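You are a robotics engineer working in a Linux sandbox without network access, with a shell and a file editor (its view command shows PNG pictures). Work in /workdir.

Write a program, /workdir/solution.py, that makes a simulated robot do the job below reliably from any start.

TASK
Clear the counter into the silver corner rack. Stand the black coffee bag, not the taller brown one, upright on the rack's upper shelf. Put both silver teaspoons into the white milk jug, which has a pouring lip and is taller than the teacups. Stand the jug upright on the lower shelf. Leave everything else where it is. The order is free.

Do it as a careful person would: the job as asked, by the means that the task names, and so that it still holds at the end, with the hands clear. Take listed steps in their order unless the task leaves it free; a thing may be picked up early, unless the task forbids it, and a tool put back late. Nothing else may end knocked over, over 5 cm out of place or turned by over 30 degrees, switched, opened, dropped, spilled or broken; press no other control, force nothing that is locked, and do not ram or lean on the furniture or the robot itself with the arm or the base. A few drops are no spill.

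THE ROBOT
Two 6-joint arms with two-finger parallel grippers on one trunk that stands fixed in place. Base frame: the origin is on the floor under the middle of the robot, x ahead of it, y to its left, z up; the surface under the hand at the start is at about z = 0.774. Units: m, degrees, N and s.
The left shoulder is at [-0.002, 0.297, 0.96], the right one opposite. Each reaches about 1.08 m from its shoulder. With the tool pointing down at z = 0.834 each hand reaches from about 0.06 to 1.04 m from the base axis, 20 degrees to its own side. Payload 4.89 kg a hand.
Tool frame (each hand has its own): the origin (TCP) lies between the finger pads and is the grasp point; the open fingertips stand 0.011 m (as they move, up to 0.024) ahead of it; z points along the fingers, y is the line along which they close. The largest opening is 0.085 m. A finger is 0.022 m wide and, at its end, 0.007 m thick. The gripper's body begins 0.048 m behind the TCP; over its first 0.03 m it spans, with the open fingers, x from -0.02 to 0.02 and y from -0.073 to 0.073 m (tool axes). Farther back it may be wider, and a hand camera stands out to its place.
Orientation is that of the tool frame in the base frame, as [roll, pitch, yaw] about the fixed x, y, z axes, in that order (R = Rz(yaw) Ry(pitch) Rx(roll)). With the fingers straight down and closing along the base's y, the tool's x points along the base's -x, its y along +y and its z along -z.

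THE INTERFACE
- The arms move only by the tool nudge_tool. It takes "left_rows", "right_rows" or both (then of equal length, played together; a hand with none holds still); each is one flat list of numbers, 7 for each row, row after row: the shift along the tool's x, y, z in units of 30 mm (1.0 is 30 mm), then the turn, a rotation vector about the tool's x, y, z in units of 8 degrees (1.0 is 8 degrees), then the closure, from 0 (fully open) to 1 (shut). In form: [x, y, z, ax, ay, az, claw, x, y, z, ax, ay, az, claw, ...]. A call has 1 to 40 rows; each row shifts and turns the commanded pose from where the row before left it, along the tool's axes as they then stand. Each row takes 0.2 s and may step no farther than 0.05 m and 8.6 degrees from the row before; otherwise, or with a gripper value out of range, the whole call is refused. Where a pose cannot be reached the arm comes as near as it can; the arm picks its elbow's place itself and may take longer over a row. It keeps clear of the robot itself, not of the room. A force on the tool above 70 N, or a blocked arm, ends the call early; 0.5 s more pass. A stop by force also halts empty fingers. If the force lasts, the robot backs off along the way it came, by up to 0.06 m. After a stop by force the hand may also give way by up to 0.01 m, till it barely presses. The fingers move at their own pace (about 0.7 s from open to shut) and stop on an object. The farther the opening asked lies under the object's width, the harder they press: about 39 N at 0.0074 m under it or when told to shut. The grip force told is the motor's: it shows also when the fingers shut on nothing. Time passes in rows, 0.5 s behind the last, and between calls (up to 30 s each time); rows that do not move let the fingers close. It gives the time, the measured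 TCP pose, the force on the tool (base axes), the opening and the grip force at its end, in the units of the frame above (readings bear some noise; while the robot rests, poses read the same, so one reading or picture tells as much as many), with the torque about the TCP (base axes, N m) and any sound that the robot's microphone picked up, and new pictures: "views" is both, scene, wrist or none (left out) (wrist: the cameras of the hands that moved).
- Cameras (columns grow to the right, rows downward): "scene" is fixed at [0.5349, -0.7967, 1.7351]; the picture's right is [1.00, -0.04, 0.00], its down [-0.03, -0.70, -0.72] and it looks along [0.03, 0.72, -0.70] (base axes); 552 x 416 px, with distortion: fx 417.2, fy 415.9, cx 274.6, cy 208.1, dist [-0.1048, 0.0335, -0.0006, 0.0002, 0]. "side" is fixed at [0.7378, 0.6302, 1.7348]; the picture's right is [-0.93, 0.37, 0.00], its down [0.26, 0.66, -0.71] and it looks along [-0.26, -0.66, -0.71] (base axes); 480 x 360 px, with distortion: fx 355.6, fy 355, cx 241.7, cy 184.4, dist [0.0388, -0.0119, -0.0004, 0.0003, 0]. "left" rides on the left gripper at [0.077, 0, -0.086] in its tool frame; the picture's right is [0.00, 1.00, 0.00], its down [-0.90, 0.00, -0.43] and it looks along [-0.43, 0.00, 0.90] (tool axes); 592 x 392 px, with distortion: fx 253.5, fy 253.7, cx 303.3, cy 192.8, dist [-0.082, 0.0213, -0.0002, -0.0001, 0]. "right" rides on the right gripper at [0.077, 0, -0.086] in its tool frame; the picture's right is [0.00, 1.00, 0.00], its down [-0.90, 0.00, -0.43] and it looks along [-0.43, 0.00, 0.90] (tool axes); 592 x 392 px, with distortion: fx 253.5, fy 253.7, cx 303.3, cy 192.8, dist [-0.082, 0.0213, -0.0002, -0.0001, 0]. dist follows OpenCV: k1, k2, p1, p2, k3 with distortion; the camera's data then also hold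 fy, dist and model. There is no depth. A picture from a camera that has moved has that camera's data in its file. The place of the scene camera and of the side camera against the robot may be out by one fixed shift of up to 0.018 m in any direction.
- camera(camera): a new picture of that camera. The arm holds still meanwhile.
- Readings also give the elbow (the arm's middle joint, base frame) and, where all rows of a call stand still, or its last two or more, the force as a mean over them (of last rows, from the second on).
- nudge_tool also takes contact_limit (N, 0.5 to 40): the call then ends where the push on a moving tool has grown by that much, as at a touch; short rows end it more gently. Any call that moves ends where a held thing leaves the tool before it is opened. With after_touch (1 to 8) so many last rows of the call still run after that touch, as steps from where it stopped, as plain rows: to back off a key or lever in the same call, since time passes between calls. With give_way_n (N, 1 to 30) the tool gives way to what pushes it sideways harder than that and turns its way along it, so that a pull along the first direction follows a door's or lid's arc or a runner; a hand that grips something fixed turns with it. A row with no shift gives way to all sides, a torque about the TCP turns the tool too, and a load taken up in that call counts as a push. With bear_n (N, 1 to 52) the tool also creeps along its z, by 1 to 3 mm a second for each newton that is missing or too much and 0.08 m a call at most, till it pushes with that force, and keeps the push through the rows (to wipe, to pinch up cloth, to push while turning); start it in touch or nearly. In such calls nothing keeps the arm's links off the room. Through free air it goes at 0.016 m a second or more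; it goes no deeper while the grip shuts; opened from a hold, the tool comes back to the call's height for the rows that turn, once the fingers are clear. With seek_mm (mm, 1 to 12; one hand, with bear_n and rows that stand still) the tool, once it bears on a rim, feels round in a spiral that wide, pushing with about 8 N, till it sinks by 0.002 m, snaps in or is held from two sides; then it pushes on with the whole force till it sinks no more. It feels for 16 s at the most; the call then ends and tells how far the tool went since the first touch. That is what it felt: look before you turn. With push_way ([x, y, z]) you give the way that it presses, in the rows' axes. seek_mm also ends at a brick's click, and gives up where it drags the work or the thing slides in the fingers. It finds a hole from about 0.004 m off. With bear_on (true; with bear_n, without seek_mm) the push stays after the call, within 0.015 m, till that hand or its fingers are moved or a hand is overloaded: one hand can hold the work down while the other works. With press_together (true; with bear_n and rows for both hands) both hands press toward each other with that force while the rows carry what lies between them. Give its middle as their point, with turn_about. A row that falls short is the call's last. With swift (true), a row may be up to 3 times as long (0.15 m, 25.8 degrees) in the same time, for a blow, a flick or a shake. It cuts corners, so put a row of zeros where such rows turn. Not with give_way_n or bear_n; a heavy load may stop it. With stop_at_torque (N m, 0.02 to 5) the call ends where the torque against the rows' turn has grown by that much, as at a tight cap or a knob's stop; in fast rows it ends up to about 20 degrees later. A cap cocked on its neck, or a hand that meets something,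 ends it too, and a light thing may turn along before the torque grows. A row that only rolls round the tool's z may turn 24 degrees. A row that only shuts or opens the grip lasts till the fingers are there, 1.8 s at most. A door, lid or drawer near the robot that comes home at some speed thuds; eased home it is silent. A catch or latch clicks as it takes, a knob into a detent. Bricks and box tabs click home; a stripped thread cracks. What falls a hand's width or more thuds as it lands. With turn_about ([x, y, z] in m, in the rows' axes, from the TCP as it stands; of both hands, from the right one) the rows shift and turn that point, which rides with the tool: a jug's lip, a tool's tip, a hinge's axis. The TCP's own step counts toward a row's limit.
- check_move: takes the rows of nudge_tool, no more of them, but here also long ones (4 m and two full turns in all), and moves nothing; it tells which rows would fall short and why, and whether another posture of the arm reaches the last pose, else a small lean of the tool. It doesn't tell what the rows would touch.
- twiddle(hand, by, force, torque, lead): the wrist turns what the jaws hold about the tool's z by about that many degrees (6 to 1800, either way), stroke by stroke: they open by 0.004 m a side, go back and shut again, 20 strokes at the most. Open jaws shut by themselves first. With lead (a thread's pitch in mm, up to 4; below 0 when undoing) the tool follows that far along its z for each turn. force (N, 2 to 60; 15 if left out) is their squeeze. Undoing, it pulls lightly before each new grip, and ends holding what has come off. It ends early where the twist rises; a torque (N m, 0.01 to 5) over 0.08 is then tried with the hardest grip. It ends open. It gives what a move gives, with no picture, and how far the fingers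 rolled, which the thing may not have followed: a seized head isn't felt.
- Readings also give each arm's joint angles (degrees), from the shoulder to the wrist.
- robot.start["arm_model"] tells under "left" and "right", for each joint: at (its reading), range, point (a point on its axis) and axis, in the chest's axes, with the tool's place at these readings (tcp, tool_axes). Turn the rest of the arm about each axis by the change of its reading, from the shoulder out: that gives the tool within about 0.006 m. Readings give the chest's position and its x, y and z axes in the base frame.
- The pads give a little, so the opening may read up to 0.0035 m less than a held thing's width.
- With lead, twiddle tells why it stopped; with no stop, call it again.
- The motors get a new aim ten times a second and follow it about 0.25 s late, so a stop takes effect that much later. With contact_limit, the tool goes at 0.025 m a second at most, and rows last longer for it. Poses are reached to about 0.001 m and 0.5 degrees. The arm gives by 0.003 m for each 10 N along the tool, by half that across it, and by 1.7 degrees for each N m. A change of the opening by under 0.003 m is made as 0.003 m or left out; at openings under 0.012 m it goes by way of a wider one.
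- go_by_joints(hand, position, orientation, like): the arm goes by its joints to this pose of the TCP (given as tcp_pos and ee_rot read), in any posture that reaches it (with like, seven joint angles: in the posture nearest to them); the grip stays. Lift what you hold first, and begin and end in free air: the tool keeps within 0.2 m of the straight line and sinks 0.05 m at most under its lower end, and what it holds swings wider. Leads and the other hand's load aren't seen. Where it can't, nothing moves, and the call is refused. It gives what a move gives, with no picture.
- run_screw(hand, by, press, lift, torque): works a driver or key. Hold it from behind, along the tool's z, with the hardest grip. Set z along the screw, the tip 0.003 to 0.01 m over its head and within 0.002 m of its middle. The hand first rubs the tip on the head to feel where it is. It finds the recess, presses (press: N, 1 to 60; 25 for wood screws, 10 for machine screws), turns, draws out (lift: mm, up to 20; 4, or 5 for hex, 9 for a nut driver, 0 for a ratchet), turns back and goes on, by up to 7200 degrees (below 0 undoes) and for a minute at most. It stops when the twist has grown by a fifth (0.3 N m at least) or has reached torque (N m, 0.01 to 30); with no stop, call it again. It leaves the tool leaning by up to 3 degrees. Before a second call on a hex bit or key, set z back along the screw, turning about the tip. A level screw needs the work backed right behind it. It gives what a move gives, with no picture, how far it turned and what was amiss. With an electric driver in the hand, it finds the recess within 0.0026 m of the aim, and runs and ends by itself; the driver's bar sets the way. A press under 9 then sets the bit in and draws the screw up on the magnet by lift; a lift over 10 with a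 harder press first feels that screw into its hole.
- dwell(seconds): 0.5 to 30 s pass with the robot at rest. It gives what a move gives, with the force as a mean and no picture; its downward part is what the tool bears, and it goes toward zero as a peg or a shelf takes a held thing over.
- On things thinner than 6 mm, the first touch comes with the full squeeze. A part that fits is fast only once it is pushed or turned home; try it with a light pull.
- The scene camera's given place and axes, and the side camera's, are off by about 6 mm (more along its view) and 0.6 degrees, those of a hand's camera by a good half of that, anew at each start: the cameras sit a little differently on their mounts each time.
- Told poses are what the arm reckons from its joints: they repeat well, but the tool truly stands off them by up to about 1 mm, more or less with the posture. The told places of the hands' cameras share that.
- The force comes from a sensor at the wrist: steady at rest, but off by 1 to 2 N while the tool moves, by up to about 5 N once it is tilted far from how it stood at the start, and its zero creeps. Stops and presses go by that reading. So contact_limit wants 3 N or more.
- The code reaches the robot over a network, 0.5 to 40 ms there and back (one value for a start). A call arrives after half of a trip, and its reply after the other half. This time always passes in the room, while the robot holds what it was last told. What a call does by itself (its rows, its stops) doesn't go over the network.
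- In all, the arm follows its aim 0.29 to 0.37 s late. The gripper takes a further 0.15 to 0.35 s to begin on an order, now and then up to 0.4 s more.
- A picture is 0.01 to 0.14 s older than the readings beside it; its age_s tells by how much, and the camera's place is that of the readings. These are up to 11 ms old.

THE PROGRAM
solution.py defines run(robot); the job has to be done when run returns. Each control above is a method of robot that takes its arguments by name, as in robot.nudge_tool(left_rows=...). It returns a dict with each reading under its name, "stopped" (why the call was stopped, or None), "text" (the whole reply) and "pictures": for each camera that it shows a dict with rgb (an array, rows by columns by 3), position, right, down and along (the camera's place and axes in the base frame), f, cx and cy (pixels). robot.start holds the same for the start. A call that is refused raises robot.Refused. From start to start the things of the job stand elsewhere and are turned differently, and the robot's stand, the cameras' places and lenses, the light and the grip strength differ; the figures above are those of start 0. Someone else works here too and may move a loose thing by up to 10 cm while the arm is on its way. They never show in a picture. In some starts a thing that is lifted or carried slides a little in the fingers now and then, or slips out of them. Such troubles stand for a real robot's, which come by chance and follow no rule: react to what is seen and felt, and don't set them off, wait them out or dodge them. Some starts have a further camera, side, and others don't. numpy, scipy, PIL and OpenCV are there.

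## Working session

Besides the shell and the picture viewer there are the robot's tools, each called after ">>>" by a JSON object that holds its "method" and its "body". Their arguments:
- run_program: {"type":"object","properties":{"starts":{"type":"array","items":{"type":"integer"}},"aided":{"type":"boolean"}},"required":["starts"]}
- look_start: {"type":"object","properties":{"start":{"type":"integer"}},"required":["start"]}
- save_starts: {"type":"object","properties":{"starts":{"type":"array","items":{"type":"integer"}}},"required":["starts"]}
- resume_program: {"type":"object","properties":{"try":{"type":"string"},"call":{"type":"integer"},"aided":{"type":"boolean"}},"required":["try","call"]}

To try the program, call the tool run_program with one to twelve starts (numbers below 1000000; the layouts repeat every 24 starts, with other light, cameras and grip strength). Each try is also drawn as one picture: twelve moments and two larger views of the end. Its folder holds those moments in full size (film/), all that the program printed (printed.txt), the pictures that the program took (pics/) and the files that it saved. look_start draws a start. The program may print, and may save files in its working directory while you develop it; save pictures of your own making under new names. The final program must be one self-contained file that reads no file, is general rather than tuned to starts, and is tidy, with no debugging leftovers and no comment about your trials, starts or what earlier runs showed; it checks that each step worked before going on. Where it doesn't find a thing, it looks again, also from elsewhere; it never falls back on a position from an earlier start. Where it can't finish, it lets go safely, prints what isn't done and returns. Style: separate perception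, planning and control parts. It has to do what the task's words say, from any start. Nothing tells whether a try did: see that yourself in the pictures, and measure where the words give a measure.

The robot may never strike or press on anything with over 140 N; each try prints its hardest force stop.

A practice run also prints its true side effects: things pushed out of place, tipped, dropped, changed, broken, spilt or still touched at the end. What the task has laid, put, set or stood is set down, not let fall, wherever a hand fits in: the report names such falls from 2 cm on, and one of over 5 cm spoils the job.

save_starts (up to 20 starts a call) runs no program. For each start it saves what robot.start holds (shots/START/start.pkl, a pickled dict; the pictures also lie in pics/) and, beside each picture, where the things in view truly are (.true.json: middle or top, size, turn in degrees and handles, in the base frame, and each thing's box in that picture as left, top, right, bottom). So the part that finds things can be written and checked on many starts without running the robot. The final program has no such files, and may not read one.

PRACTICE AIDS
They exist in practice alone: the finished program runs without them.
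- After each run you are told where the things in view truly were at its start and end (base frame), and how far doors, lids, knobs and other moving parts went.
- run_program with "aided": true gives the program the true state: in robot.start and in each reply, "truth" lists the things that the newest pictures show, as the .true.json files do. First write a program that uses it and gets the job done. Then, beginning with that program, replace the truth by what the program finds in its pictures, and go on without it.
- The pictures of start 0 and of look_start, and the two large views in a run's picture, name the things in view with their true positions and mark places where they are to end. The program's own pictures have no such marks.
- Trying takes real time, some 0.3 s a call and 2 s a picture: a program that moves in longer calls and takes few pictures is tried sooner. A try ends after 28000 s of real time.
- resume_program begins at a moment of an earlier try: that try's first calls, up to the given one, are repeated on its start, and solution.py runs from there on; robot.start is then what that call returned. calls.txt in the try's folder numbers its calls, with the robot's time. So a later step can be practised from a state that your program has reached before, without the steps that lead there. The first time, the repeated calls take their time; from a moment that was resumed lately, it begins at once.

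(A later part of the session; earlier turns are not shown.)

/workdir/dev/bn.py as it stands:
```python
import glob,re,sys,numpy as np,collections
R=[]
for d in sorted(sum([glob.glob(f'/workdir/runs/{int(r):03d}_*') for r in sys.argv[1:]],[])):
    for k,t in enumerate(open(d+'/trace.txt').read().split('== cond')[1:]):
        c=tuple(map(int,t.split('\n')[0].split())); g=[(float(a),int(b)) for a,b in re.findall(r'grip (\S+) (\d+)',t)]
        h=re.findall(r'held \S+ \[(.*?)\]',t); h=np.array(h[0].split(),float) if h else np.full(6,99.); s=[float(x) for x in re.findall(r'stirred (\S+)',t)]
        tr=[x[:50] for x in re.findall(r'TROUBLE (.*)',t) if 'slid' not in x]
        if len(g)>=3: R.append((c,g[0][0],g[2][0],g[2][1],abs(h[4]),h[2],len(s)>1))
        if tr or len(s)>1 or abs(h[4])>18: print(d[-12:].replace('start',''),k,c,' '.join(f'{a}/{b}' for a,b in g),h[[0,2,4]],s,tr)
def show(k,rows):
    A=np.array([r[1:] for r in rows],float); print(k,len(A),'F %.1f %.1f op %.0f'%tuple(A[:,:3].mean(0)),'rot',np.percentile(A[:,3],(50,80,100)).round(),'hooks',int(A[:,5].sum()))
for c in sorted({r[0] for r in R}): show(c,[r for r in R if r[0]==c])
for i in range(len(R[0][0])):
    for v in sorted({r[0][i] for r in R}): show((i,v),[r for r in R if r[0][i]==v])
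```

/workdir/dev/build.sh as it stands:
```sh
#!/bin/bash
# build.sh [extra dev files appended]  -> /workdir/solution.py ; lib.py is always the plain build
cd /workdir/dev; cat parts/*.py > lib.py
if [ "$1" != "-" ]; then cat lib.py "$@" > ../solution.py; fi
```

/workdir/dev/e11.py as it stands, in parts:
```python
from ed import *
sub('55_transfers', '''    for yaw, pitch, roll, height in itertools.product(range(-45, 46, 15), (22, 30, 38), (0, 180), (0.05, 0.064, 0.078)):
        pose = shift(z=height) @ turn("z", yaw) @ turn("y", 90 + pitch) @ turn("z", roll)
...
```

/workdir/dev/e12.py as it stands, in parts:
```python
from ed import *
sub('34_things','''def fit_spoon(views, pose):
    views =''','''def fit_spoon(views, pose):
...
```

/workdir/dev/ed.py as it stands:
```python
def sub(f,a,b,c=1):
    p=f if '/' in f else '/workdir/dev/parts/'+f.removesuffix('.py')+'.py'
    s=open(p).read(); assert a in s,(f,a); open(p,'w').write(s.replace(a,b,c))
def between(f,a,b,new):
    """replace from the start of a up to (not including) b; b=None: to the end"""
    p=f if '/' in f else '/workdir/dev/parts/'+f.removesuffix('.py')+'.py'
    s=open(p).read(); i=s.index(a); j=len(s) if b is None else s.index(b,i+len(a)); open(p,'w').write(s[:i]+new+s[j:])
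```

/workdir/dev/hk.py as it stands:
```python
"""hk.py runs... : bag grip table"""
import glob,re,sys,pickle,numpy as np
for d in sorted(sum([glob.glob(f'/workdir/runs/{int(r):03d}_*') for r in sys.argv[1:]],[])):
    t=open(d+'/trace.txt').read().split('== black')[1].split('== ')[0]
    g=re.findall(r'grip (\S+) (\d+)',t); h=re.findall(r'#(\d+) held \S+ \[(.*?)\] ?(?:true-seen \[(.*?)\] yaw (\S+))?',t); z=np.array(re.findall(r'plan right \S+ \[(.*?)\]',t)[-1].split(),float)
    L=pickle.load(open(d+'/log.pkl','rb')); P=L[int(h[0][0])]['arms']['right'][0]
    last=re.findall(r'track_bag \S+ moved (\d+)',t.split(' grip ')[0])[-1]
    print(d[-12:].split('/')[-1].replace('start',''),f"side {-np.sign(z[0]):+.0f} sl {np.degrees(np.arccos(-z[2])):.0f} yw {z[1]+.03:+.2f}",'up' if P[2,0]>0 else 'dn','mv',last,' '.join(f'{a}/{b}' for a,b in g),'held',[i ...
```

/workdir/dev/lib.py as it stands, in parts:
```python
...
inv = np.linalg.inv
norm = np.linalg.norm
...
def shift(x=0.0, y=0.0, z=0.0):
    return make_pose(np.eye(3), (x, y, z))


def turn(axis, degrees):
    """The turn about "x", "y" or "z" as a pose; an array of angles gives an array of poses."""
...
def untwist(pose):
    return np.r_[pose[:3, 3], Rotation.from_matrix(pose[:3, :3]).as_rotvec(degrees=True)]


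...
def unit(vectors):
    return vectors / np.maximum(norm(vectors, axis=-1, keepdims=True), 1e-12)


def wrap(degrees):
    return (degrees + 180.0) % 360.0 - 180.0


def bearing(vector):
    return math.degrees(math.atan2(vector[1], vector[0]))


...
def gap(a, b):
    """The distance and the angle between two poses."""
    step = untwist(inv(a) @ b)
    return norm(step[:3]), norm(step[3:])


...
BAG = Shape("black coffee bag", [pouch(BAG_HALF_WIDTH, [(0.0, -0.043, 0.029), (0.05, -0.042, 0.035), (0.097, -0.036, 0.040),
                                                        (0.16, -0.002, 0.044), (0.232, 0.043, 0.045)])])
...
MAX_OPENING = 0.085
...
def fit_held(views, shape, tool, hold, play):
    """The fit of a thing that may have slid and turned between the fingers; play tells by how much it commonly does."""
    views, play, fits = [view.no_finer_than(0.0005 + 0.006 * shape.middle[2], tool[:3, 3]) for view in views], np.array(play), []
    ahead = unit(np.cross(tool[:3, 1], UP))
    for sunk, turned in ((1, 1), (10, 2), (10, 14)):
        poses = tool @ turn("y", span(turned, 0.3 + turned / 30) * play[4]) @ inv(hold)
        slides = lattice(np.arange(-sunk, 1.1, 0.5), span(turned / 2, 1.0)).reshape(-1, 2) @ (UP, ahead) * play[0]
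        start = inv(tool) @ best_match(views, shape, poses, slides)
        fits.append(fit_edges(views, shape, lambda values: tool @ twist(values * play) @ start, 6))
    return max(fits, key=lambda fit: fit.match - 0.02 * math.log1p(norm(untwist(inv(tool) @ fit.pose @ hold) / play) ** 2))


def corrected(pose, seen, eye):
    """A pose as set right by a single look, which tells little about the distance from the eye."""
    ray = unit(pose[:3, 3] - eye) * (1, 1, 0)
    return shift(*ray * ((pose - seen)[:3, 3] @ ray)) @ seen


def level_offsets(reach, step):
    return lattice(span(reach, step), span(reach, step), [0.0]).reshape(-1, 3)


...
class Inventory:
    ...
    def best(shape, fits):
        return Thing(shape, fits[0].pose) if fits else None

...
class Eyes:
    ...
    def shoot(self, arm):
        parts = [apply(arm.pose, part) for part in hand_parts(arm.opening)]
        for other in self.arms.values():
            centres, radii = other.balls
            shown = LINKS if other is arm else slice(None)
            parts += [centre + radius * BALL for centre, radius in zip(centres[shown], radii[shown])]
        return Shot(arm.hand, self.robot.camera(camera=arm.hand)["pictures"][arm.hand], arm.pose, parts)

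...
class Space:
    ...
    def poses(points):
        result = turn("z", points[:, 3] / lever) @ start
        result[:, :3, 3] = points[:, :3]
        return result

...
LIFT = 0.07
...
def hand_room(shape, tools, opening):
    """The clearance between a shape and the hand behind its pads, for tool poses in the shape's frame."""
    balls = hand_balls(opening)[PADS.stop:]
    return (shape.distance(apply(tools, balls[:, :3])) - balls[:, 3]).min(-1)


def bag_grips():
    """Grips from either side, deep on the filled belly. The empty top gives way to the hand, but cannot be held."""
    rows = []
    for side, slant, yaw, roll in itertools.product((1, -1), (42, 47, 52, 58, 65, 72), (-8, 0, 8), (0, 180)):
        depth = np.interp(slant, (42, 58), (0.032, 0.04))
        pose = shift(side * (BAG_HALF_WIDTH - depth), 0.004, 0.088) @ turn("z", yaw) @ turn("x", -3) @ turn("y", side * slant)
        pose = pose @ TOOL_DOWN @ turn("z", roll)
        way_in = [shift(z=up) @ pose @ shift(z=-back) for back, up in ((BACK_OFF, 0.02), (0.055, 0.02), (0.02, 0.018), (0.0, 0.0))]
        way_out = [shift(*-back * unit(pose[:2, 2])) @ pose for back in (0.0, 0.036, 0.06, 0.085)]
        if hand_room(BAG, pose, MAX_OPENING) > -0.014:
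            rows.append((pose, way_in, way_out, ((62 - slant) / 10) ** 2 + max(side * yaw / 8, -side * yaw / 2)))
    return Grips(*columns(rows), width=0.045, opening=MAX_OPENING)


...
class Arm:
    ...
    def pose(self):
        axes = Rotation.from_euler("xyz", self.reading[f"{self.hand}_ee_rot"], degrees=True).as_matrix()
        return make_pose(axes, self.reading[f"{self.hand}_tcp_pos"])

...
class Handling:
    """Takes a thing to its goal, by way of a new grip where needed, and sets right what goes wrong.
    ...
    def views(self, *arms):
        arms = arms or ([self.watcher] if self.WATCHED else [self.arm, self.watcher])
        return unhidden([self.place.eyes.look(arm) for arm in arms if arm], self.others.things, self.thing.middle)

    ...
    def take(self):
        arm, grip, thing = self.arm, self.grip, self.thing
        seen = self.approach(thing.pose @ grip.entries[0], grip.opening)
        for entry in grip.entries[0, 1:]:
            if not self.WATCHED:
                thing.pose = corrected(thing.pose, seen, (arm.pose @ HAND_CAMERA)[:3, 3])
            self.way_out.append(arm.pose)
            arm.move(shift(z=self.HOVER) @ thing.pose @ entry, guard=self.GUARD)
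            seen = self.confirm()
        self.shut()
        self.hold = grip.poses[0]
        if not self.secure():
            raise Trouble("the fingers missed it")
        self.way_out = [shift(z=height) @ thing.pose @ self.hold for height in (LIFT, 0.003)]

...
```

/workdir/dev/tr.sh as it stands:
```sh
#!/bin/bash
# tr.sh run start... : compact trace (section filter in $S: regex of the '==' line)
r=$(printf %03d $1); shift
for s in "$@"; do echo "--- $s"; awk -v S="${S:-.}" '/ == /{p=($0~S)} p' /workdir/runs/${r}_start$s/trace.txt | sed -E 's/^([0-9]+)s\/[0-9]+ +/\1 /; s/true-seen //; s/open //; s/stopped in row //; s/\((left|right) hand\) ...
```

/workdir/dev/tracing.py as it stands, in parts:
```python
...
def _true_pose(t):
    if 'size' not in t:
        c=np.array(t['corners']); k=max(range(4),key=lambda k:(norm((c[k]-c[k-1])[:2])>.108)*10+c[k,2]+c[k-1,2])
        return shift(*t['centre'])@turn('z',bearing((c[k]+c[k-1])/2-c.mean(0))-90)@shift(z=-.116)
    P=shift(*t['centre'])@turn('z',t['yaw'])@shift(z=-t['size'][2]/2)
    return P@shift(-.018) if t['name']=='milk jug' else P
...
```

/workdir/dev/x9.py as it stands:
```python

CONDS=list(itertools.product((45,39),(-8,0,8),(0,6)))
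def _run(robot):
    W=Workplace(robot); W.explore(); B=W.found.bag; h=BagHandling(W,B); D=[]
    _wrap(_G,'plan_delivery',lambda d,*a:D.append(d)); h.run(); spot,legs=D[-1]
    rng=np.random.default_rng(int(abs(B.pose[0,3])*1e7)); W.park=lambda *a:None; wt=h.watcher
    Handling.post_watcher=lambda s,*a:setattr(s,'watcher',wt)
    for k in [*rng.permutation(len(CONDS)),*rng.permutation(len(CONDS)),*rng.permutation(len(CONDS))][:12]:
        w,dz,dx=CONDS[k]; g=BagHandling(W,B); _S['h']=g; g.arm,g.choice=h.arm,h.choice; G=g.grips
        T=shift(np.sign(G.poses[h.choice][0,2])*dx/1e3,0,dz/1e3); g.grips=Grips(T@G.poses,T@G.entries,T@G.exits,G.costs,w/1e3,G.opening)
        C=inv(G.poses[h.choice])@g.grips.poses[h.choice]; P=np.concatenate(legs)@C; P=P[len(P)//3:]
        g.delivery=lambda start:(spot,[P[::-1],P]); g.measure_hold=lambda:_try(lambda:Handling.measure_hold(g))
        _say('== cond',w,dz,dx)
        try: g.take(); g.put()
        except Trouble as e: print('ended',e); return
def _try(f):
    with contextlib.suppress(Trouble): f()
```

```bash
cd /workdir/dev; X='plan|delivery|touch|down dz' ./tr.sh 44 164 162 147| cut -c1-130; S=black X='plan|delivery|touch|down dz' ./tr.sh 44 150 | cut -c1-130
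```

```text
--- 164
39 == black coffee bag
78 #12 bag 0.51/1.0 moved 4 [2 -1 -0] yaw 3
86 #13 bag 0.46/0.8 moved 4 [2 -1 -0] yaw -0
88 #14 bag 0.45/0.7 moved 4 [2 -1 -0] yaw -0
90 #15 bag 0.44/0.5 moved 4 [0 18 -2] yaw 1 top 0.229
92 #16 bag 0.42/0.6 moved 3 [-4 18 -3] yaw 4 top 0.226
95 grip 6.4 47 Fz 0.9
110 grip 5.3 46 Fz -4.8
118 grip 4.1 46 Fz -5.3
118 #17 held 0.49/0.7 [-13 0 -17 -0 -8 0] [-29 17 -2.] yaw 6 tilt None/8 top 0.228
118 TROUBLE it has slid in the fingers in look_ahead
119 grip 4.4 46 Fz -5.1
127 grip 4.1 46 Fz -4.9
130 grip 4.2 46 Fz -5.7
130 #18 held 0.58/0.7 [-12 1 -3 -1 -5 1] [-17 15 1.] yaw -4 tilt None/3 top 0.232
141 grip 3.7 46 Fz -3.0
146 #20 stirred 0.00
149 #21 bag 0.73/0.7 moved 6 [-20 21 -3] yaw 9 top 0.227
149 == cond 45 -8 6
149 #22 bag 0.70/0.7 moved 5 [-24 24 -3] yaw 11 top 0.227
153 #23 bag 0.70/0.6 moved 5 [-24 24 -3] yaw 14 top 0.227
155 #24 bag 0.67/0.5 moved 9 [-12 18 -3] yaw 13 top 0.227
158 #25 bag 0.59/0.5 moved 14 [-14 20 -6] yaw 16 top 0.221
160 #26 bag 0.41/0.5 moved 15 [-24 27 -15] yaw 21 top 0.207
163 grip 4.4 46 Fz -0.1
165 stop 9 the held thing left the tool [3.5, -1.2, -4.5] 0.0453
165 TROUBLE 9 the held thing left the tool in 
165 end
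--- 162
38 == black coffee bag
76 #12 bag 0.60/0.9 moved 1 [-2 2 1] yaw -1
84 #13 bag 0.58/0.9 moved 1 [-2 2 1] yaw -1
86 #14 bag 0.56/0.8 moved 2 [-2 2 1] yaw -1
88 #15 bag 0.54/0.6 moved 14 [1 9 -1] yaw -4 top 0.230
90 #16 bag 0.54/0.5 moved 15 [4 5 -2] yaw -2 top 0.228
94 grip 6.7 46 Fz 0.0
103 grip 4.9 46 Fz -5.3
114 grip 4.3 45 Fz -5.3
114 #17 held 0.72/0.8 [5 1 11 0 11 -2] [1 15 2.] yaw -10 tilt None/11 top 0.237
125 grip 4.5 45 Fz -3.3
130 #19 stirred 0.00
133 #20 bag 0.47/0.8 moved 4 [1 19 -2] yaw -2 top 0.228
133 == cond 45 -8 6
133 #21 bag 0.48/0.8 moved 0 [1 19 -2] yaw -2 top 0.228
136 #22 bag 0.48/0.7 moved 3 [1 22 -2] yaw -2 top 0.228
139 #23 bag 0.48/0.7 moved 3 [1 22 -2] yaw -2 top 0.228
141 #24 bag 0.50/0.6 moved 2 [1 21 -2] yaw -2 top 0.228
143 #25 bag 0.62/0.5 moved 18 [-3 2 -2] yaw -2 top 0.227
146 grip 6.6 47 Fz -0.5
151 grip 6.3 47 Fz -5.6
162 grip 5.6 47 Fz -4.5
162 #26 held 0.74/0.8 [0 0 11 1 5 -2] [1 15 1.] yaw -5 tilt None/5 top 0.234
173 grip 5.7 47 Fz -2.4
178 #28 stirred 0.01
181 #29 bag 0.49/0.8 moved 4 [1 19 -2] yaw -1 top 0.228
181 == cond 45 8 0
181 #30 bag 0.49/0.8 moved 0 [1 19 -2] yaw -1 top 0.228
185 #31 bag 0.48/0.7 moved 2 [2 21 -2] yaw -2 top 0.228
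187 #32 bag 0.51/0.7 moved 2 [2 21 -2] yaw -1 top 0.228
189 #33 bag 0.50/0.6 moved 3 [2 22 -2] yaw -2 top 0.228
191 #34 bag 0.61/0.5 moved 17 [-3 2 -1] yaw -4 top 0.229
194 grip 5.7 46 Fz -0.6
199 grip 4.8 46 Fz -5.4
211 grip 4.3 45 Fz -5.1
211 #35 held 0.77/0.8 [-1 0 9 -0 8 0] [0 14 -0.] yaw -8 tilt None/8 top 0.238
221 grip 4.4 45 Fz -3.1
226 #37 stirred 0.00
229 #38 bag 0.67/0.7 moved 12 [-2 10 -1] yaw 0 top 0.229
229 == cond 39 0 0
229 #39 bag 0.53/0.7 moved 12 [-2 -3 -1] yaw -1 top 0.229
232 #40 bag 0.55/0.7 moved 13 [-2 -3 -1] yaw -1 top 0.229
235 #41 bag 0.54/0.6 moved 14 [-2 -4 -1] yaw -1 top 0.229
237 #42 bag 0.56/0.5 moved 15 [-2 -5 -1] yaw -1 top 0.229
239 #43 bag 0.60/0.5 moved 21 [-2 -11 -3] yaw 1 top 0.228
239 TROUBLE it is not where it was expected in take
239 end
--- 147
39 == black coffee bag
75 #12 bag 0.67/1.0 moved 3 [1 -1 -1] yaw 2
84 #13 bag 0.62/0.7 moved 4 [-1 -2 -1] yaw 1
86 #14 bag 0.63/0.6 moved 14 [-11 -2 -1] yaw -0
88 #15 bag 0.59/0.5 moved 15 [-13 -1 -1] yaw -2
91 #16 bag 0.65/0.6 moved 8 [-7 12 -4] yaw 2 top 0.227
98 grip 5.3 40 Fz 1.3
113 grip 4.1 40 Fz -2.4
121 grip 3.3 40 Fz -1.9
121 #17 held 0.66/0.7 [-9 2 7 -1 -5 -1] [-8 15 2.] yaw 6 tilt None/5 top 0.235
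132 grip 4.2 40 Fz 0.2
138 #19 stirred 0.00
140 #20 bag 0.62/0.9 moved 4 [-3 19 -3] yaw 5 top 0.226
140 == cond 45 -8 6
140 #21 bag 0.63/0.9 moved 0 [-3 19 -3] yaw 6 top 0.226
144 #22 bag 0.64/0.8 moved 5 [-7 19 -3] yaw 3 top 0.226
146 #23 bag 0.69/0.7 moved 10 [-12 20 -3] yaw 0 top 0.226
148 #24 bag 0.72/0.6 moved 10 [-12 21 -3] yaw 0 top 0.226
150 #25 bag 0.69/0.7 moved 12 [-13 24 -6] yaw 4 top 0.227
162 grip 3.5 34 Fz 2.4
166 grip 3.1 34 Fz -3.0
175 grip 3.3 34 Fz -2.8
175 #26 held 0.71/0.8 [-8 1 8 -1 1 -2] [-9 19 2.] yaw 7 tilt None/3 top 0.230
195 grip 5.7 24 Fz 0.4
200 #28 stirred 0.12
205 #30 stirred 0.13
210 #32 stirred 0.14
214 #34 stirred 0.09
218 #35 bag 0.64/0.9 moved 7 [-2 20 -4] yaw 4 top 0.225
218 == cond 39 8 0
218 #36 bag 0.63/0.9 moved 4 [-5 20 -4] yaw 2 top 0.225
222 #37 bag 0.69/0.9 moved 3 [-4 20 -4] yaw 2 top 0.225
224 #38 bag 0.71/0.8 moved 6 [-9 21 -4] yaw 1 top 0.224
226 #39 bag 0.76/0.7 moved 5 [-11 27 -8] yaw 6 top 0.218
229 #40 bag 0.62/0.6 moved 10 [-19 37 -17] yaw 105 top 0.207
232 grip 5.0 39 Fz 3.4
238 stop 3 the held thing left the tool [-0.3, 0.0, 0.0] 0.0366
249 grip 0.0 14 Fz 0.2
249 TROUBLE it is not between the fingers in 
249 end
--- 150
40 == black coffee bag
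77 #12 bag 0.72/0.6 moved 4 [1 -1 -0] yaw 1
84 #13 bag 0.70/0.6 moved 5 [0 -3 -0] yaw 1
87 #14 bag 0.67/0.4 moved 4 [1 -1 -0] yaw 1
89 #15 bag 0.59/0.3 moved 17 [-0 0 -1] yaw -4 top 0.230
91 #16 bag 0.06/0.3 moved 7 [-6 18 -3] yaw -1 top 0.228
91 TROUBLE it is not where it was expected in take
112 #19 find_bags ['0.59/2.9 [0.83 -0.293 0.775] 9']
112 #19 bag 0.62/2.9 moved 0 [2 14 -2] yaw -3 top 0.228
130 #20 bag 0.70/0.5 moved 19 [-0 -5 -2] yaw 1 top 0.228
139 #21 bag 0.69/0.5 moved 19 [-0 -5 -2] yaw 1 top 0.228
142 #22 bag 0.66/0.4 moved 19 [-0 -5 -2] yaw 1 top 0.228
144 #23 bag 0.63/0.3 moved 19 [-0 -5 -2] yaw 2 top 0.228
146 #24 bag 0.45/0.3 moved 24 [19 -5 -3] yaw 0 top 0.227
153 grip 6.1 39 Fz 0.4
164 grip 6.2 39 Fz -4.1
174 grip 5.5 39 Fz -3.5
174 #25 held 0.56/0.8 [6 0 15 -0 6 -1] [-1 14 4.] yaw -10 tilt None/6 top 0.239
174 TROUBLE it has slid in the fingers in look_ahead
175 grip 5.1 39 Fz -3.6
176 grip 5.3 39 Fz -3.5
179 grip 5.3 39 Fz -2.9
179 #26 held 0.79/0.8 [3 -1 12 2 7 -3] [1 14 2.] yaw -1 tilt None/3 top 0.231
190 grip 5.0 39 Fz -0.3
195 #28 stirred 0.00
198 #29 bag 0.50/0.7 moved 4 [3 21 -3] yaw -2 top 0.227
```

```bash
cd /workdir/dev; sed -n '/^def _true_pose/,/^def _versus/p' tracing.py; cat > e13.py <<'EOF'
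from ed import *
sub('55_transfers','''        way_out = [shift(*-back * unit(pose[:2, 2])) @ pose for back in (0.0, 0.036, 0.06, 0.085)]
        if hand_room(BAG, pose, MAX_OPENING) > -0.014:
            rows.append((pose, way_in''','''        hold = pose @ shift(z=-0.01)    # the fingers carry the bag forward as they shut
        way_out = [shift(*-back * unit(pose[:2, 2])) @ hold for back in (0.0, 0.036, 0.06, 0.085)]
        if hand_room(BAG, pose, MAX_OPENING) > -0.014:
            rows.append((hold, way_in''')
between('34_things','def corrected','def level_offsets','''def corrected(pose, seen, eye, free=(1, 1, 0)):
    """A pose as set right by a single look, which tells little about the distance from the eye along the free axes."""
    ray = unit(pose[:3, 3] - eye) * free
    return shift(*ray * ((pose - seen)[:3, 3] @ ray)) @ seen


''')
sub('34_things','''    return max(fits, key=lambda fit: fit.match - 0.02 * math.log1p(norm(untwist(inv(tool) @ fit.pose @ hold) / play) ** 2))
''','''    best = max(fits, key=lambda fit: fit.match - 0.02 * math.log1p(norm(untwist(inv(tool) @ fit.pose @ hold) / play) ** 2))
    if len(views) == 1:
        best.pose = corrected(tool, best.pose @ hold, views[0].eye, (1, 1, 1)) @ inv(hold)
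    return best
''')
sub('80_job','''        self.way_out = [shift(z=height) @ thing.pose @ self.hold for height in (LIFT, 0.003)]''','''        self.way_out = [shift(z=LIFT) @ thing.pose @ self.hold, shift(z=0.003) @ arm.pose]''')
EOF
python e13.py; python - <<'EOF'
s=open('x9.py').read()
s=s.replace('(45,39),(-8,0,8),(0,6)','(45,40),(0,5,10),(0,5)')
s=s.replace("        w,dz,dx=CONDS[k];","""        W.eyes.shoot(wt); t=[t for t in _S['truth'] if t['name']=='coffee bag' and 'top_z' in t][0]; yaw=bearing(spot.poses[0][:3,0])
        if t['top_z']-spot.poses[0][2,3]<.22 or gap(shift(*t['centre'][:2]),shift(*spot.poses[0][:2,3]))[0]>.05: print('ended off'); return
        d=wrap(bearing(_true_pose(t)[:3,0])-yaw); err=rng.uniform(-1,1,3)
        B.pose=shift(*t['centre'][:2],spot.poses[0][2,3])@turn('z',yaw+(d if abs(d)<8 else 0)+2*err[2])@shift(.003*err[0],-.018+.003*err[1]); Handling.confirm=lambda s,*a,**k:s.thing.pose
        w,dz,dx=CONDS[k];""")
open('x9.py','w').write(s)
EOF
./build.sh tracing.py x9.py; cat t41.py; export OMP_NUM_THREADS=1; timeout 500 python t41.py
```

```text
def _true_pose(t):
    if 'size' not in t:
        c=np.array(t['corners']); k=max(range(4),key=lambda k:(norm((c[k]-c[k-1])[:2])>.108)*10+c[k,2]+c[k-1,2])
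        return shift(*t['centre'])@turn('z',bearing((c[k]+c[k-1])/2-c.mean(0))-90)@shift(z=-.116)
    P=shift(*t['centre'])@turn('z',t['yaw'])@shift(z=-t['size'][2]/2)
    return P@shift(-.018) if t['name']=='milk jug' else P
def _versus(shape,pose):
from rp import *
G=bag_grips(); print(len(G.poses))
def desc(p): return (int(np.sign(p[0,3])),round(np.degrees(np.arccos(-p[2,2]))),'up' if p[2,0]>0 else 'dn')
for n in range(24):
    W=true_workplace(n)
    h=BagHandling(W,W.found.bag); sp={k:h.space(a) for k,a in W.arms.items()}; R=inv(W.found.rack.pose); L=R@h.thing.pose; goal=h.goal()
    t=plan_transfer(sp,G,on_counter(h.thing.pose),goal); out=''
    if t.cost>4:
        t0=time.time(); p=plan_push(sp,G,on_counter(h.thing.pose),goal); out=f'PUSH {p.cost:.1f} {p.hand} t{time.time()-t0:.0f}'
        if p.hand: T=inv(h.thing.pose)@p.path[4]; out+=f' at {apply(T,(0,0,.024))[:2].round(3)} slant {180-tilt(T):.0f} -> {bearing((R@p.result)[:3,0]):.0f}'
    print(n,L[:2,3].round(2),round(bearing(L[:3,0])),t.hand and t.hand[0],round(t.cost,1),t.hand and desc(G.poses[t.grip]),out)
63
0 [-0.05 -0.32] 27 r 1.0 (-1, 58, 'up') 
1 [ 0.09 -0.29] -90 None inf None PUSH 3.9 right t12 at [ 0.066 -0.034] slant 55 -> -160
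2 [-0.04 -0.45] -78 r 8.1 (-1, 47, 'up') PUSH 1.9 right t11 at [-0.066  0.025] slant 40 -> -98
3 [-0.05 -0.27] 135 r 2.2 (1, 52, 'up') 
4 [ 0.01 -0.26] -176 r 1.5 (1, 58, 'dn') 
5 [-0.05 -0.29] -59 r 7.1 (-1, 47, 'up') PUSH 1.3 right t10 at [ 0.066 -0.034] slant 40 -> -129
6 [-0.04 -0.33] 3 r 1.5 (-1, 58, 'dn') 
7 [-0.02 -0.25] 165 r 1.2 (1, 58, 'dn') 
8 [ 0.04 -0.25] 134 r 7.4 (1, 47, 'up') PUSH 1.5 right t6 at [0.066 0.025] slant 40 -> 174
9 [-0.02 -0.3 ] 95 None inf None PUSH 1.2 right t12 at [-0.066  0.025] slant 40 -> 45
10 [-0.01 -0.27] 21 r 1.1 (-1, 58, 'dn') 
11 [ 0.06 -0.25] 56 r 3.8 (-1, 58, 'up') 
12 [ 0.01 -0.25] 53 r 1.2 (-1, 58, 'dn') 
13 [ 0.07 -0.25] 60 r 7.3 (-1, 47, 'up') PUSH 2.0 right t12 at [-0.066  0.025] slant 40 -> 40
14 [-0.03 -0.24] -175 r 1.1 (1, 58, 'dn') 
15 [-0.04 -0.29] 168 r 1.2 (1, 58, 'dn') 
16 [ 0.06 -0.25] 37 r 1.3 (-1, 58, 'up') 
17 [-0.03 -0.29] 168 r 1.1 (1, 58, 'dn') 
18 [ 0.04 -0.28] 14 r 1.3 (-1, 58, 'dn') 
19 [ 0.05 -0.23] -2 r 1.5 (-1, 58, 'dn') 
20 [ 0.03 -0.3 ] 165 r 1.5 (1, 58, 'dn') 
21 [-0.03 -0.35] -93 None inf None PUSH 1.3 right t11 at [ 0.066 -0.026] slant 40 -> -163
22 [ 0.06 -0.31] 22 r 3.9 (-1, 58, 'dn') 
23 [-0.04 -0.3 ] -101 r 2.8 (1, 58, 'up') 
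```

>>> {"method": "run_program", "body": {"starts": [145,162,165,100,107,106,102,158,164,147], "aided": true}}

```text
start 145: the program ran to its end; ended at 762 s after 371 calls; force stops 0; side effects: none; picture: runs/045_start145/film.png
truly, at the start (base frame, m): coffee bag middle [0.941, -0.308, 0.887], turned -92.0 degrees; corner rack upper shelf top [0.86, -0.014, 1.034], turned -92.0 degrees; teaspoon middle [0.357, 0.114, 0.778], turned -117.0 degrees; milk jug middle [0.589, 0.114, 0.821], turned -49.0 degrees; teaspoon middle [0.475, 0.428, 0.778], turned 65.0 degrees; corner rack lower shelf top [0.86, -0.014, 0.784], turned -92.0 degrees
truly, at the end (base frame, m): coffee bag middle [0.87, -0.034, 1.148]; corner rack upper shelf top [0.86, -0.014, 1.034], turned -92.0 degrees; teaspoon middle [0.357, 0.114, 0.778], turned -117.0 degrees; milk jug middle [0.589, 0.114, 0.821], turned -49.0 degrees; teaspoon middle [0.475, 0.428, 0.778], turned 65.0 degrees; corner rack lower shelf top [0.86, -0.014, 0.784], turned -92.0 degrees; corner rack middle [0.837, -0.035, 0.947], turned -92.0 degrees; saucer middle [0.611, -0.167, 0.781], turned -92.0 degrees
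black coffee bag: neither hand can get at it

start 162: the program ran to its end; ended at 743 s after 354 calls; force stops 0; side effects: none; picture: runs/045_start162/film.png
truly, at the start (base frame, m): coffee bag middle [0.906, -0.371, 0.889], turned 12.0 degrees; corner rack upper shelf top [0.874, -0.085, 1.037], turned -92.0 degrees; teaspoon middle [0.284, -0.255, 0.78], turned 13.0 degrees; milk jug middle [0.592, 0.018, 0.823], turned -106.0 degrees; teaspoon middle [0.334, 0.197, 0.78], turned 29.0 degrees; corner rack lower shelf top [0.874, -0.085, 0.787], turned -92.0 degrees
truly, at the end (base frame, m): coffee bag middle [0.859, -0.07, 1.151]; corner rack upper shelf top [0.874, -0.085, 1.037], turned -92.0 degrees; teaspoon middle [0.284, -0.255, 0.78], turned 13.0 degrees; milk jug middle [0.592, 0.018, 0.823], turned -106.0 degrees; teaspoon middle [0.334, 0.197, 0.78], turned 29.0 degrees; corner rack lower shelf top [0.874, -0.085, 0.787], turned -92.0 degrees; corner rack middle [0.851, -0.106, 0.949], turned -92.0 degrees; saucer middle [0.626, -0.239, 0.784], turned -92.0 degrees

start 165: the program ran to its end; ended at 694 s after 358 calls; force stops 0; side effects: none; picture: runs/045_start165/film.png
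truly, at the start (base frame, m): coffee bag middle [0.872, -0.233, 0.897], turned -87.0 degrees; corner rack upper shelf top [0.867, 0.116, 1.045], turned -84.0 degrees; teaspoon middle [0.397, 0.009, 0.788], turned 175.0 degrees; milk jug middle [0.559, 0.086, 0.831], turned 133.0 degrees; teaspoon middle [0.348, 0.457, 0.788], turned 50.0 degrees; corner rack lower shelf top [0.867, 0.116, 0.795], turned -84.0 degrees
truly, at the end (base frame, m): coffee bag middle [0.862, 0.1, 1.159]; corner rack upper shelf top [0.867, 0.116, 1.045], turned -84.0 degrees; teaspoon middle [0.397, 0.009, 0.788], turned 175.0 degrees; milk jug middle [0.559, 0.086, 0.831], turned 133.0 degrees; teaspoon middle [0.348, 0.457, 0.788], turned 50.0 degrees; corner rack lower shelf top [0.867, 0.116, 0.795], turned -84.0 degrees; corner rack middle [0.846, 0.092, 0.957], turned -84.0 degrees; saucer middle [0.641, -0.069, 0.792], turned -84.0 degrees
black coffee bag: it has slid in the fingers

start 100: the program ran to its end; ended at 448 s after 217 calls; force stops 0; side effects: coffee bag black is still touched; picture: runs/045_start100/film.png
truly, at the start (base frame, m): coffee bag middle [0.856, -0.315, 0.893], turned -179.0 degrees; corner rack upper shelf top [0.861, -0.055, 1.04], turned -93.0 degrees; teaspoon middle [0.327, -0.291, 0.784], turned -127.0 degrees; milk jug middle [0.483, -0.058, 0.827], turned 88.0 degrees; teaspoon middle [0.413, 0.117, 0.784], turned -40.0 degrees; corner rack lower shelf top [0.861, -0.055, 0.79], turned -93.0 degrees
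truly, at the end (base frame, m): coffee bag middle [0.88, -0.07, 1.181]; corner rack upper shelf top [0.861, -0.055, 1.04], turned -93.0 degrees; teaspoon middle [0.327, -0.291, 0.784], turned -127.0 degrees; milk jug middle [0.483, -0.058, 0.827], turned 88.0 degrees; teaspoon middle [0.413, 0.117, 0.784], turned -40.0 degrees; corner rack lower shelf top [0.861, -0.055, 0.79], turned -93.0 degrees; corner rack middle [0.837, -0.076, 0.952], turned -93.0 degrees
ended stopped in row 8 (right hand): the held thing left the tool; the commanded pose is now the measured one

start 107: the program ran to its end; ended at 244 s after 126 calls; force stops 0; side effects: none; picture: runs/045_start107/film.png
truly, at the start (base frame, m): coffee bag middle [0.936, -0.311, 0.896], turned 54.0 degrees; corner rack upper shelf top [0.889, -0.056, 1.043], turned -92.0 degrees; teaspoon middle [0.366, -0.136, 0.787], turned -170.0 degrees; milk jug middle [0.631, 0.041, 0.83], turned -21.0 degrees; teaspoon middle [0.466, 0.332, 0.787], turned 149.0 degrees; corner rack lower shelf top [0.889, -0.056, 0.793], turned -92.0 degrees
truly, at the end (base frame, m): coffee bag middle [0.839, -0.059, 1.157]; corner rack upper shelf top [0.889, -0.056, 1.043], turned -92.0 degrees; teaspoon middle [0.366, -0.136, 0.787], turned -170.0 degrees; milk jug middle [0.631, 0.041, 0.83], turned -21.0 degrees; teaspoon middle [0.466, 0.332, 0.787], turned 149.0 degrees; corner rack lower shelf top [0.889, -0.056, 0.793], turned -92.0 degrees; corner rack middle [0.866, -0.077, 0.956], turned -92.0 degrees; saucer middle [0.641, -0.209, 0.79], turned -92.0 degrees; coffee bag middle [0.96, -0.494, 0.919], turned -92.0 degrees
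ended off

start 106: the program ran to its end; ended at 669 s after 340 calls; force stops 0; side effects: none; picture: runs/045_start106/film.png
truly, at the start (base frame, m): coffee bag middle [0.876, -0.265, 0.886], turned 22.0 degrees; corner rack upper shelf top [0.879, 0.004, 1.033], turned -89.0 degrees; teaspoon middle [0.298, -0.126, 0.777], turned 70.0 degrees; milk jug middle [0.593, 0.131, 0.82], turned 49.0 degrees; teaspoon middle [0.291, 0.399, 0.777], turned -46.0 degrees; corner rack lower shelf top [0.879, 0.004, 0.783], turned -89.0 degrees
truly, at the end (base frame, m): coffee bag middle [0.863, 0.018, 1.147]; corner rack upper shelf top [0.879, 0.004, 1.033], turned -89.0 degrees; teaspoon middle [0.298, -0.126, 0.777], turned 70.0 degrees; milk jug middle [0.593, 0.131, 0.82], turned 49.0 degrees; teaspoon middle [0.291, 0.399, 0.777], turned -46.0 degrees; corner rack lower shelf top [0.879, 0.004, 0.783], turned -89.0 degrees; corner rack middle [0.857, -0.018, 0.946], turned -89.0 degrees; saucer middle [0.639, -0.163, 0.78], turned -89.0 degrees

start 102: the program ran to its end; ended at 425 s after 205 calls; force stops 0; side effects: coffee bag black is still touched; picture: runs/045_start102/film.png
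truly, at the start (base frame, m): coffee bag middle [0.833, -0.299, 0.898], turned 7.0 degrees; corner rack upper shelf top [0.853, 0.032, 1.045], turned -86.0 degrees; teaspoon middle [0.365, -0.139, 0.789], turned -155.0 degrees; milk jug middle [0.525, 0.043, 0.832], turned -15.0 degrees; teaspoon middle [0.366, 0.34, 0.789], turned 144.0 degrees; corner rack lower shelf top [0.853, 0.032, 0.795], turned -86.0 degrees
truly, at the end (base frame, m): coffee bag middle [0.753, 0.052, 1.153]; corner rack upper shelf top [0.853, 0.032, 1.045], turned -86.0 degrees; teaspoon middle [0.365, -0.139, 0.789], turned -155.0 degrees; milk jug middle [0.525, 0.043, 0.832], turned -15.0 degrees; teaspoon middle [0.366, 0.34, 0.789], turned 144.0 degrees; corner rack lower shelf top [0.853, 0.032, 0.795], turned -86.0 degrees; corner rack middle [0.832, 0.009, 0.958], turned -86.0 degrees; saucer middle [0.621, -0.146, 0.792], turned -86.0 degrees; teacup middle [0.879, 0.271, 0.813], turned -116.0 degrees
black coffee bag: it is not where it was expected
ended off

start 158: the program ran to its end; ended at 697 s after 345 calls; force stops 0; side effects: none; picture: runs/045_start158/film.png
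truly, at the start (base frame, m): coffee bag middle [0.816, -0.322, 0.885], turned -176.0 degrees; corner rack upper shelf top [0.851, -0.08, 1.033], turned -91.0 degrees; teaspoon middle [0.285, 0.045, 0.776], turned -136.0 degrees; milk jug middle [0.59, 0.049, 0.819], turned -15.0 degrees; teaspoon middle [0.429, 0.326, 0.776], turned 60.0 degrees; corner rack lower shelf top [0.851, -0.08, 0.783], turned -91.0 degrees
truly, at the end (base frame, m): coffee bag middle [0.861, -0.093, 1.147]; corner rack upper shelf top [0.851, -0.08, 1.033], turned -91.0 degrees; teaspoon middle [0.285, 0.045, 0.776], turned -136.0 degrees; milk jug middle [0.59, 0.049, 0.819], turned -15.0 degrees; teaspoon middle [0.429, 0.326, 0.776], turned 60.0 degrees; corner rack lower shelf top [0.851, -0.08, 0.783], turned -91.0 degrees; corner rack middle [0.828, -0.102, 0.945], turned -91.0 degrees; saucer middle [0.605, -0.237, 0.78], turned -91.0 degrees

start 164: the program ran to its end; ended at 683 s after 334 calls; force stops 0; side effects: none; picture: runs/045_start164/film.png
truly, at the start (base frame, m): coffee bag middle [0.832, -0.69, 0.899], turned 114.0 degrees; corner rack upper shelf top [1.044, -0.474, 1.046], turned -141.0 degrees; teaspoon middle [0.849, -0.089, 0.79], turned -26.0 degrees; milk jug middle [0.831, -0.232, 0.833], turned -64.0 degrees; teaspoon middle [0.994, 0.257, 0.79], turned -169.0 degrees; corner rack lower shelf top [1.044, -0.474, 0.796], turned -141.0 degrees
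truly, at the end (base frame, m): coffee bag middle [1.043, -0.49, 1.16]; corner rack upper shelf top [1.044, -0.474, 1.046], turned -141.0 degrees; teaspoon middle [0.849, -0.089, 0.79], turned -26.0 degrees; milk jug middle [0.831, -0.232, 0.833], turned -64.0 degrees; teaspoon middle [0.994, 0.257, 0.79], turned -169.0 degrees; corner rack lower shelf top [1.044, -0.474, 0.796], turned -141.0 degrees; corner rack middle [1.013, -0.47, 0.959], turned -141.0 degrees; saucer middle [0.765, -0.388, 0.793], turned -141.0 degrees

start 147: the program ran to its end; ended at 613 s after 294 calls; force stops 0; side effects: coffee bag black tipped; coffee bag black was dropped, not set down; picture: runs/045_start147/film.png
truly, at the start (base frame, m): coffee bag middle [0.821, -0.385, 0.889], turned 131.0 degrees; corner rack upper shelf top [0.89, -0.121, 1.037], turned -94.0 degrees; teaspoon middle [0.434, -0.046, 0.78], turned 151.0 degrees; milk jug middle [0.639, -0.021, 0.823], turned -94.0 degrees; teaspoon middle [0.405, 0.069, 0.78], turned 14.0 degrees; corner rack lower shelf top [0.89, -0.121, 0.787], turned -94.0 degrees
truly, at the end (base frame, m): coffee bag middle [0.942, -0.125, 1.1]; corner rack upper shelf top [0.89, -0.121, 1.037], turned -94.0 degrees; teaspoon middle [0.434, -0.046, 0.78], turned 151.0 degrees; milk jug middle [0.639, -0.021, 0.823], turned -94.0 degrees; teaspoon middle [0.405, 0.069, 0.78], turned 14.0 degrees; corner rack lower shelf top [0.89, -0.121, 0.787], turned -94.0 degrees; corner rack middle [0.866, -0.141, 0.949], turned -94.0 degrees
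ended it is not between the fingers
```

```bash
cd /workdir/dev; python bn.py 45; python hk.py 45
```

```text
045_100 6 (40, 0, 5) 2.8/35 [99. 99. 99.] [] ['stopped in row 8 (right hand): the held thing left']
045_102 2 (45, 0, 5) 6.0/46 6.2/46 4.5/45 4.7/45 [-2.  2.  8.] [0.37, 0.17, 0.2, 0.23, 0.2] []
045_102 3 (45, 5, 0) 13.9/48 15.6/49 8.2/47 19.8/49 [13. -1. -0.] [0.26, 0.23, 0.22, 0.13, 0.12] []
045_107 1 (40, 5, 5) 5.5/42 2.9/36 3.0/35 2.8/35 [-0. -1. -8.] [0.48, 0.19, 0.35, 0.33, 0.48] []
045_147 1 (45, 0, 5) 6.8/39 3.2/38 3.0/38 3.2/38 [ -8.   1. -22.] [0.0] []
045_147 9 (45, 5, 0) 5.7/46 3.2/37 0.1/15 [99. 99. 99.] [] ['it is not between the fingers in ']
045_162 7 (40, 0, 0) 5.9/41 3.4/40 6.6/25 5.6/24 [-5.  2. 28.] [0.04] []
(40, 0, 0) 7 F 7.0 5.6 op 39 rot [ 9. 18. 28.] hooks 0
(40, 0, 5) 6 F 7.1 5.6 op 41 rot [4. 6. 6.] hooks 0
(40, 5, 0) 7 F 7.2 5.5 op 41 rot [ 6.  8. 11.] hooks 0
(40, 5, 5) 9 F 7.1 5.5 op 40 rot [ 5.  7. 10.] hooks 1
(40, 10, 0) 7 F 6.2 5.4 op 42 rot [4. 6. 7.] hooks 0
(40, 10, 5) 8 F 6.2 5.5 op 40 rot [5. 6. 7.] hooks 0
(45, 0, 0) 8 F 5.9 4.5 op 46 rot [ 6. 10. 17.] hooks 0
(45, 0, 5) 9 F 6.1 4.5 op 44 rot [ 7. 12. 22.] hooks 1
(45, 5, 0) 9 F 6.6 4.6 op 43 rot [ 7. 12. 99.] hooks 1
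(45, 5, 5) 7 F 6.0 4.5 op 46 rot [ 8. 10. 14.] hooks 0
(45, 10, 0) 9 F 5.1 4.4 op 46 rot [6. 6. 8.] hooks 0
(45, 10, 5) 8 F 5.6 4.4 op 46 rot [ 6.  7. 13.] hooks 0
(0, 40) 44 F 6.8 5.5 op 40 rot [ 5.  7. 28.] hooks 1
(0, 45) 50 F 5.9 4.5 op 45 rot [ 6. 10. 99.] hooks 2
(1, 0) 30 F 6.5 5.0 op 43 rot [ 6. 12. 28.] hooks 1
(1, 5) 32 F 6.8 5.0 op 42 rot [ 6. 10. 99.] hooks 2
(1, 10) 32 F 5.8 4.9 op 43 rot [ 6.  6. 13.] hooks 0
(2, 0) 47 F 6.3 4.9 op 43 rot [ 6.  9. 99.] hooks 1
(2, 5) 47 F 6.3 5.0 op 43 rot [ 5.  8. 22.] hooks 2
045_100 side +1 sl 58 yw +0.00 dn mv 8 8.0/34 6.7/34 6.5/34 6.4/33 held [-1, 0, 1, 1, 8, -1] 9 ['0.00']
045_102 side -1 sl 52 yw +0.00 dn mv 15 6.0/46 4.4/45 4.1/45 4.0/45 held [-1, -1, 1, 1, 11, -1] -11 ['0.00']
045_106 side -1 sl 58 yw +0.00 dn mv 2 6.0/47 4.7/47 4.8/47 4.4/47 held [1, 1, 1, 0, 6, -3] -9 ['0.01']
045_107 side -1 sl 58 yw -0.12 up mv 15 6.2/47 3.5/46 3.4/46 3.7/46 held [-1, -1, 0, 0, -7, -1] -8 ['0.00']
045_145 side +1 sl 58 yw +0.00 dn mv 2 6.3/47 4.3/46 4.5/46 4.5/46 held [2, 1, 1, 0, 4, -1] 7 ['0.01']
045_147 side +1 sl 52 yw +0.00 up mv 9 5.5/40 4.7/40 5.1/40 5.0/40 held [-7, 0, -2, 0, -2, -1] 10 ['0.03']
045_158 side +1 sl 58 yw +0.00 dn mv 2 5.8/48 4.9/47 4.7/47 4.8/47 held [1, 1, 2, 0, 7, -1] 9 ['0.01']
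045_162 side -1 sl 58 yw +0.00 dn mv 15 6.9/46 5.1/46 4.6/46 4.7/46 held [1, 1, 1, -1, 6, -3] -8 ['0.00']
045_164 side +1 sl 58 yw +0.00 dn mv 8 6.2/47 5.1/46 4.0/46 4.1/46 held [2, -1, -1, 1, 8, 3] 9 ['0.00']
045_165 side +1 sl 58 yw +0.00 dn mv 11 4.7/47 3.9/46 3.3/46 3.2/46 3.2/46 3.5/46 3.4/46 held [3, 1, 4, 1, 18, 0] 16 ['0.00']
```

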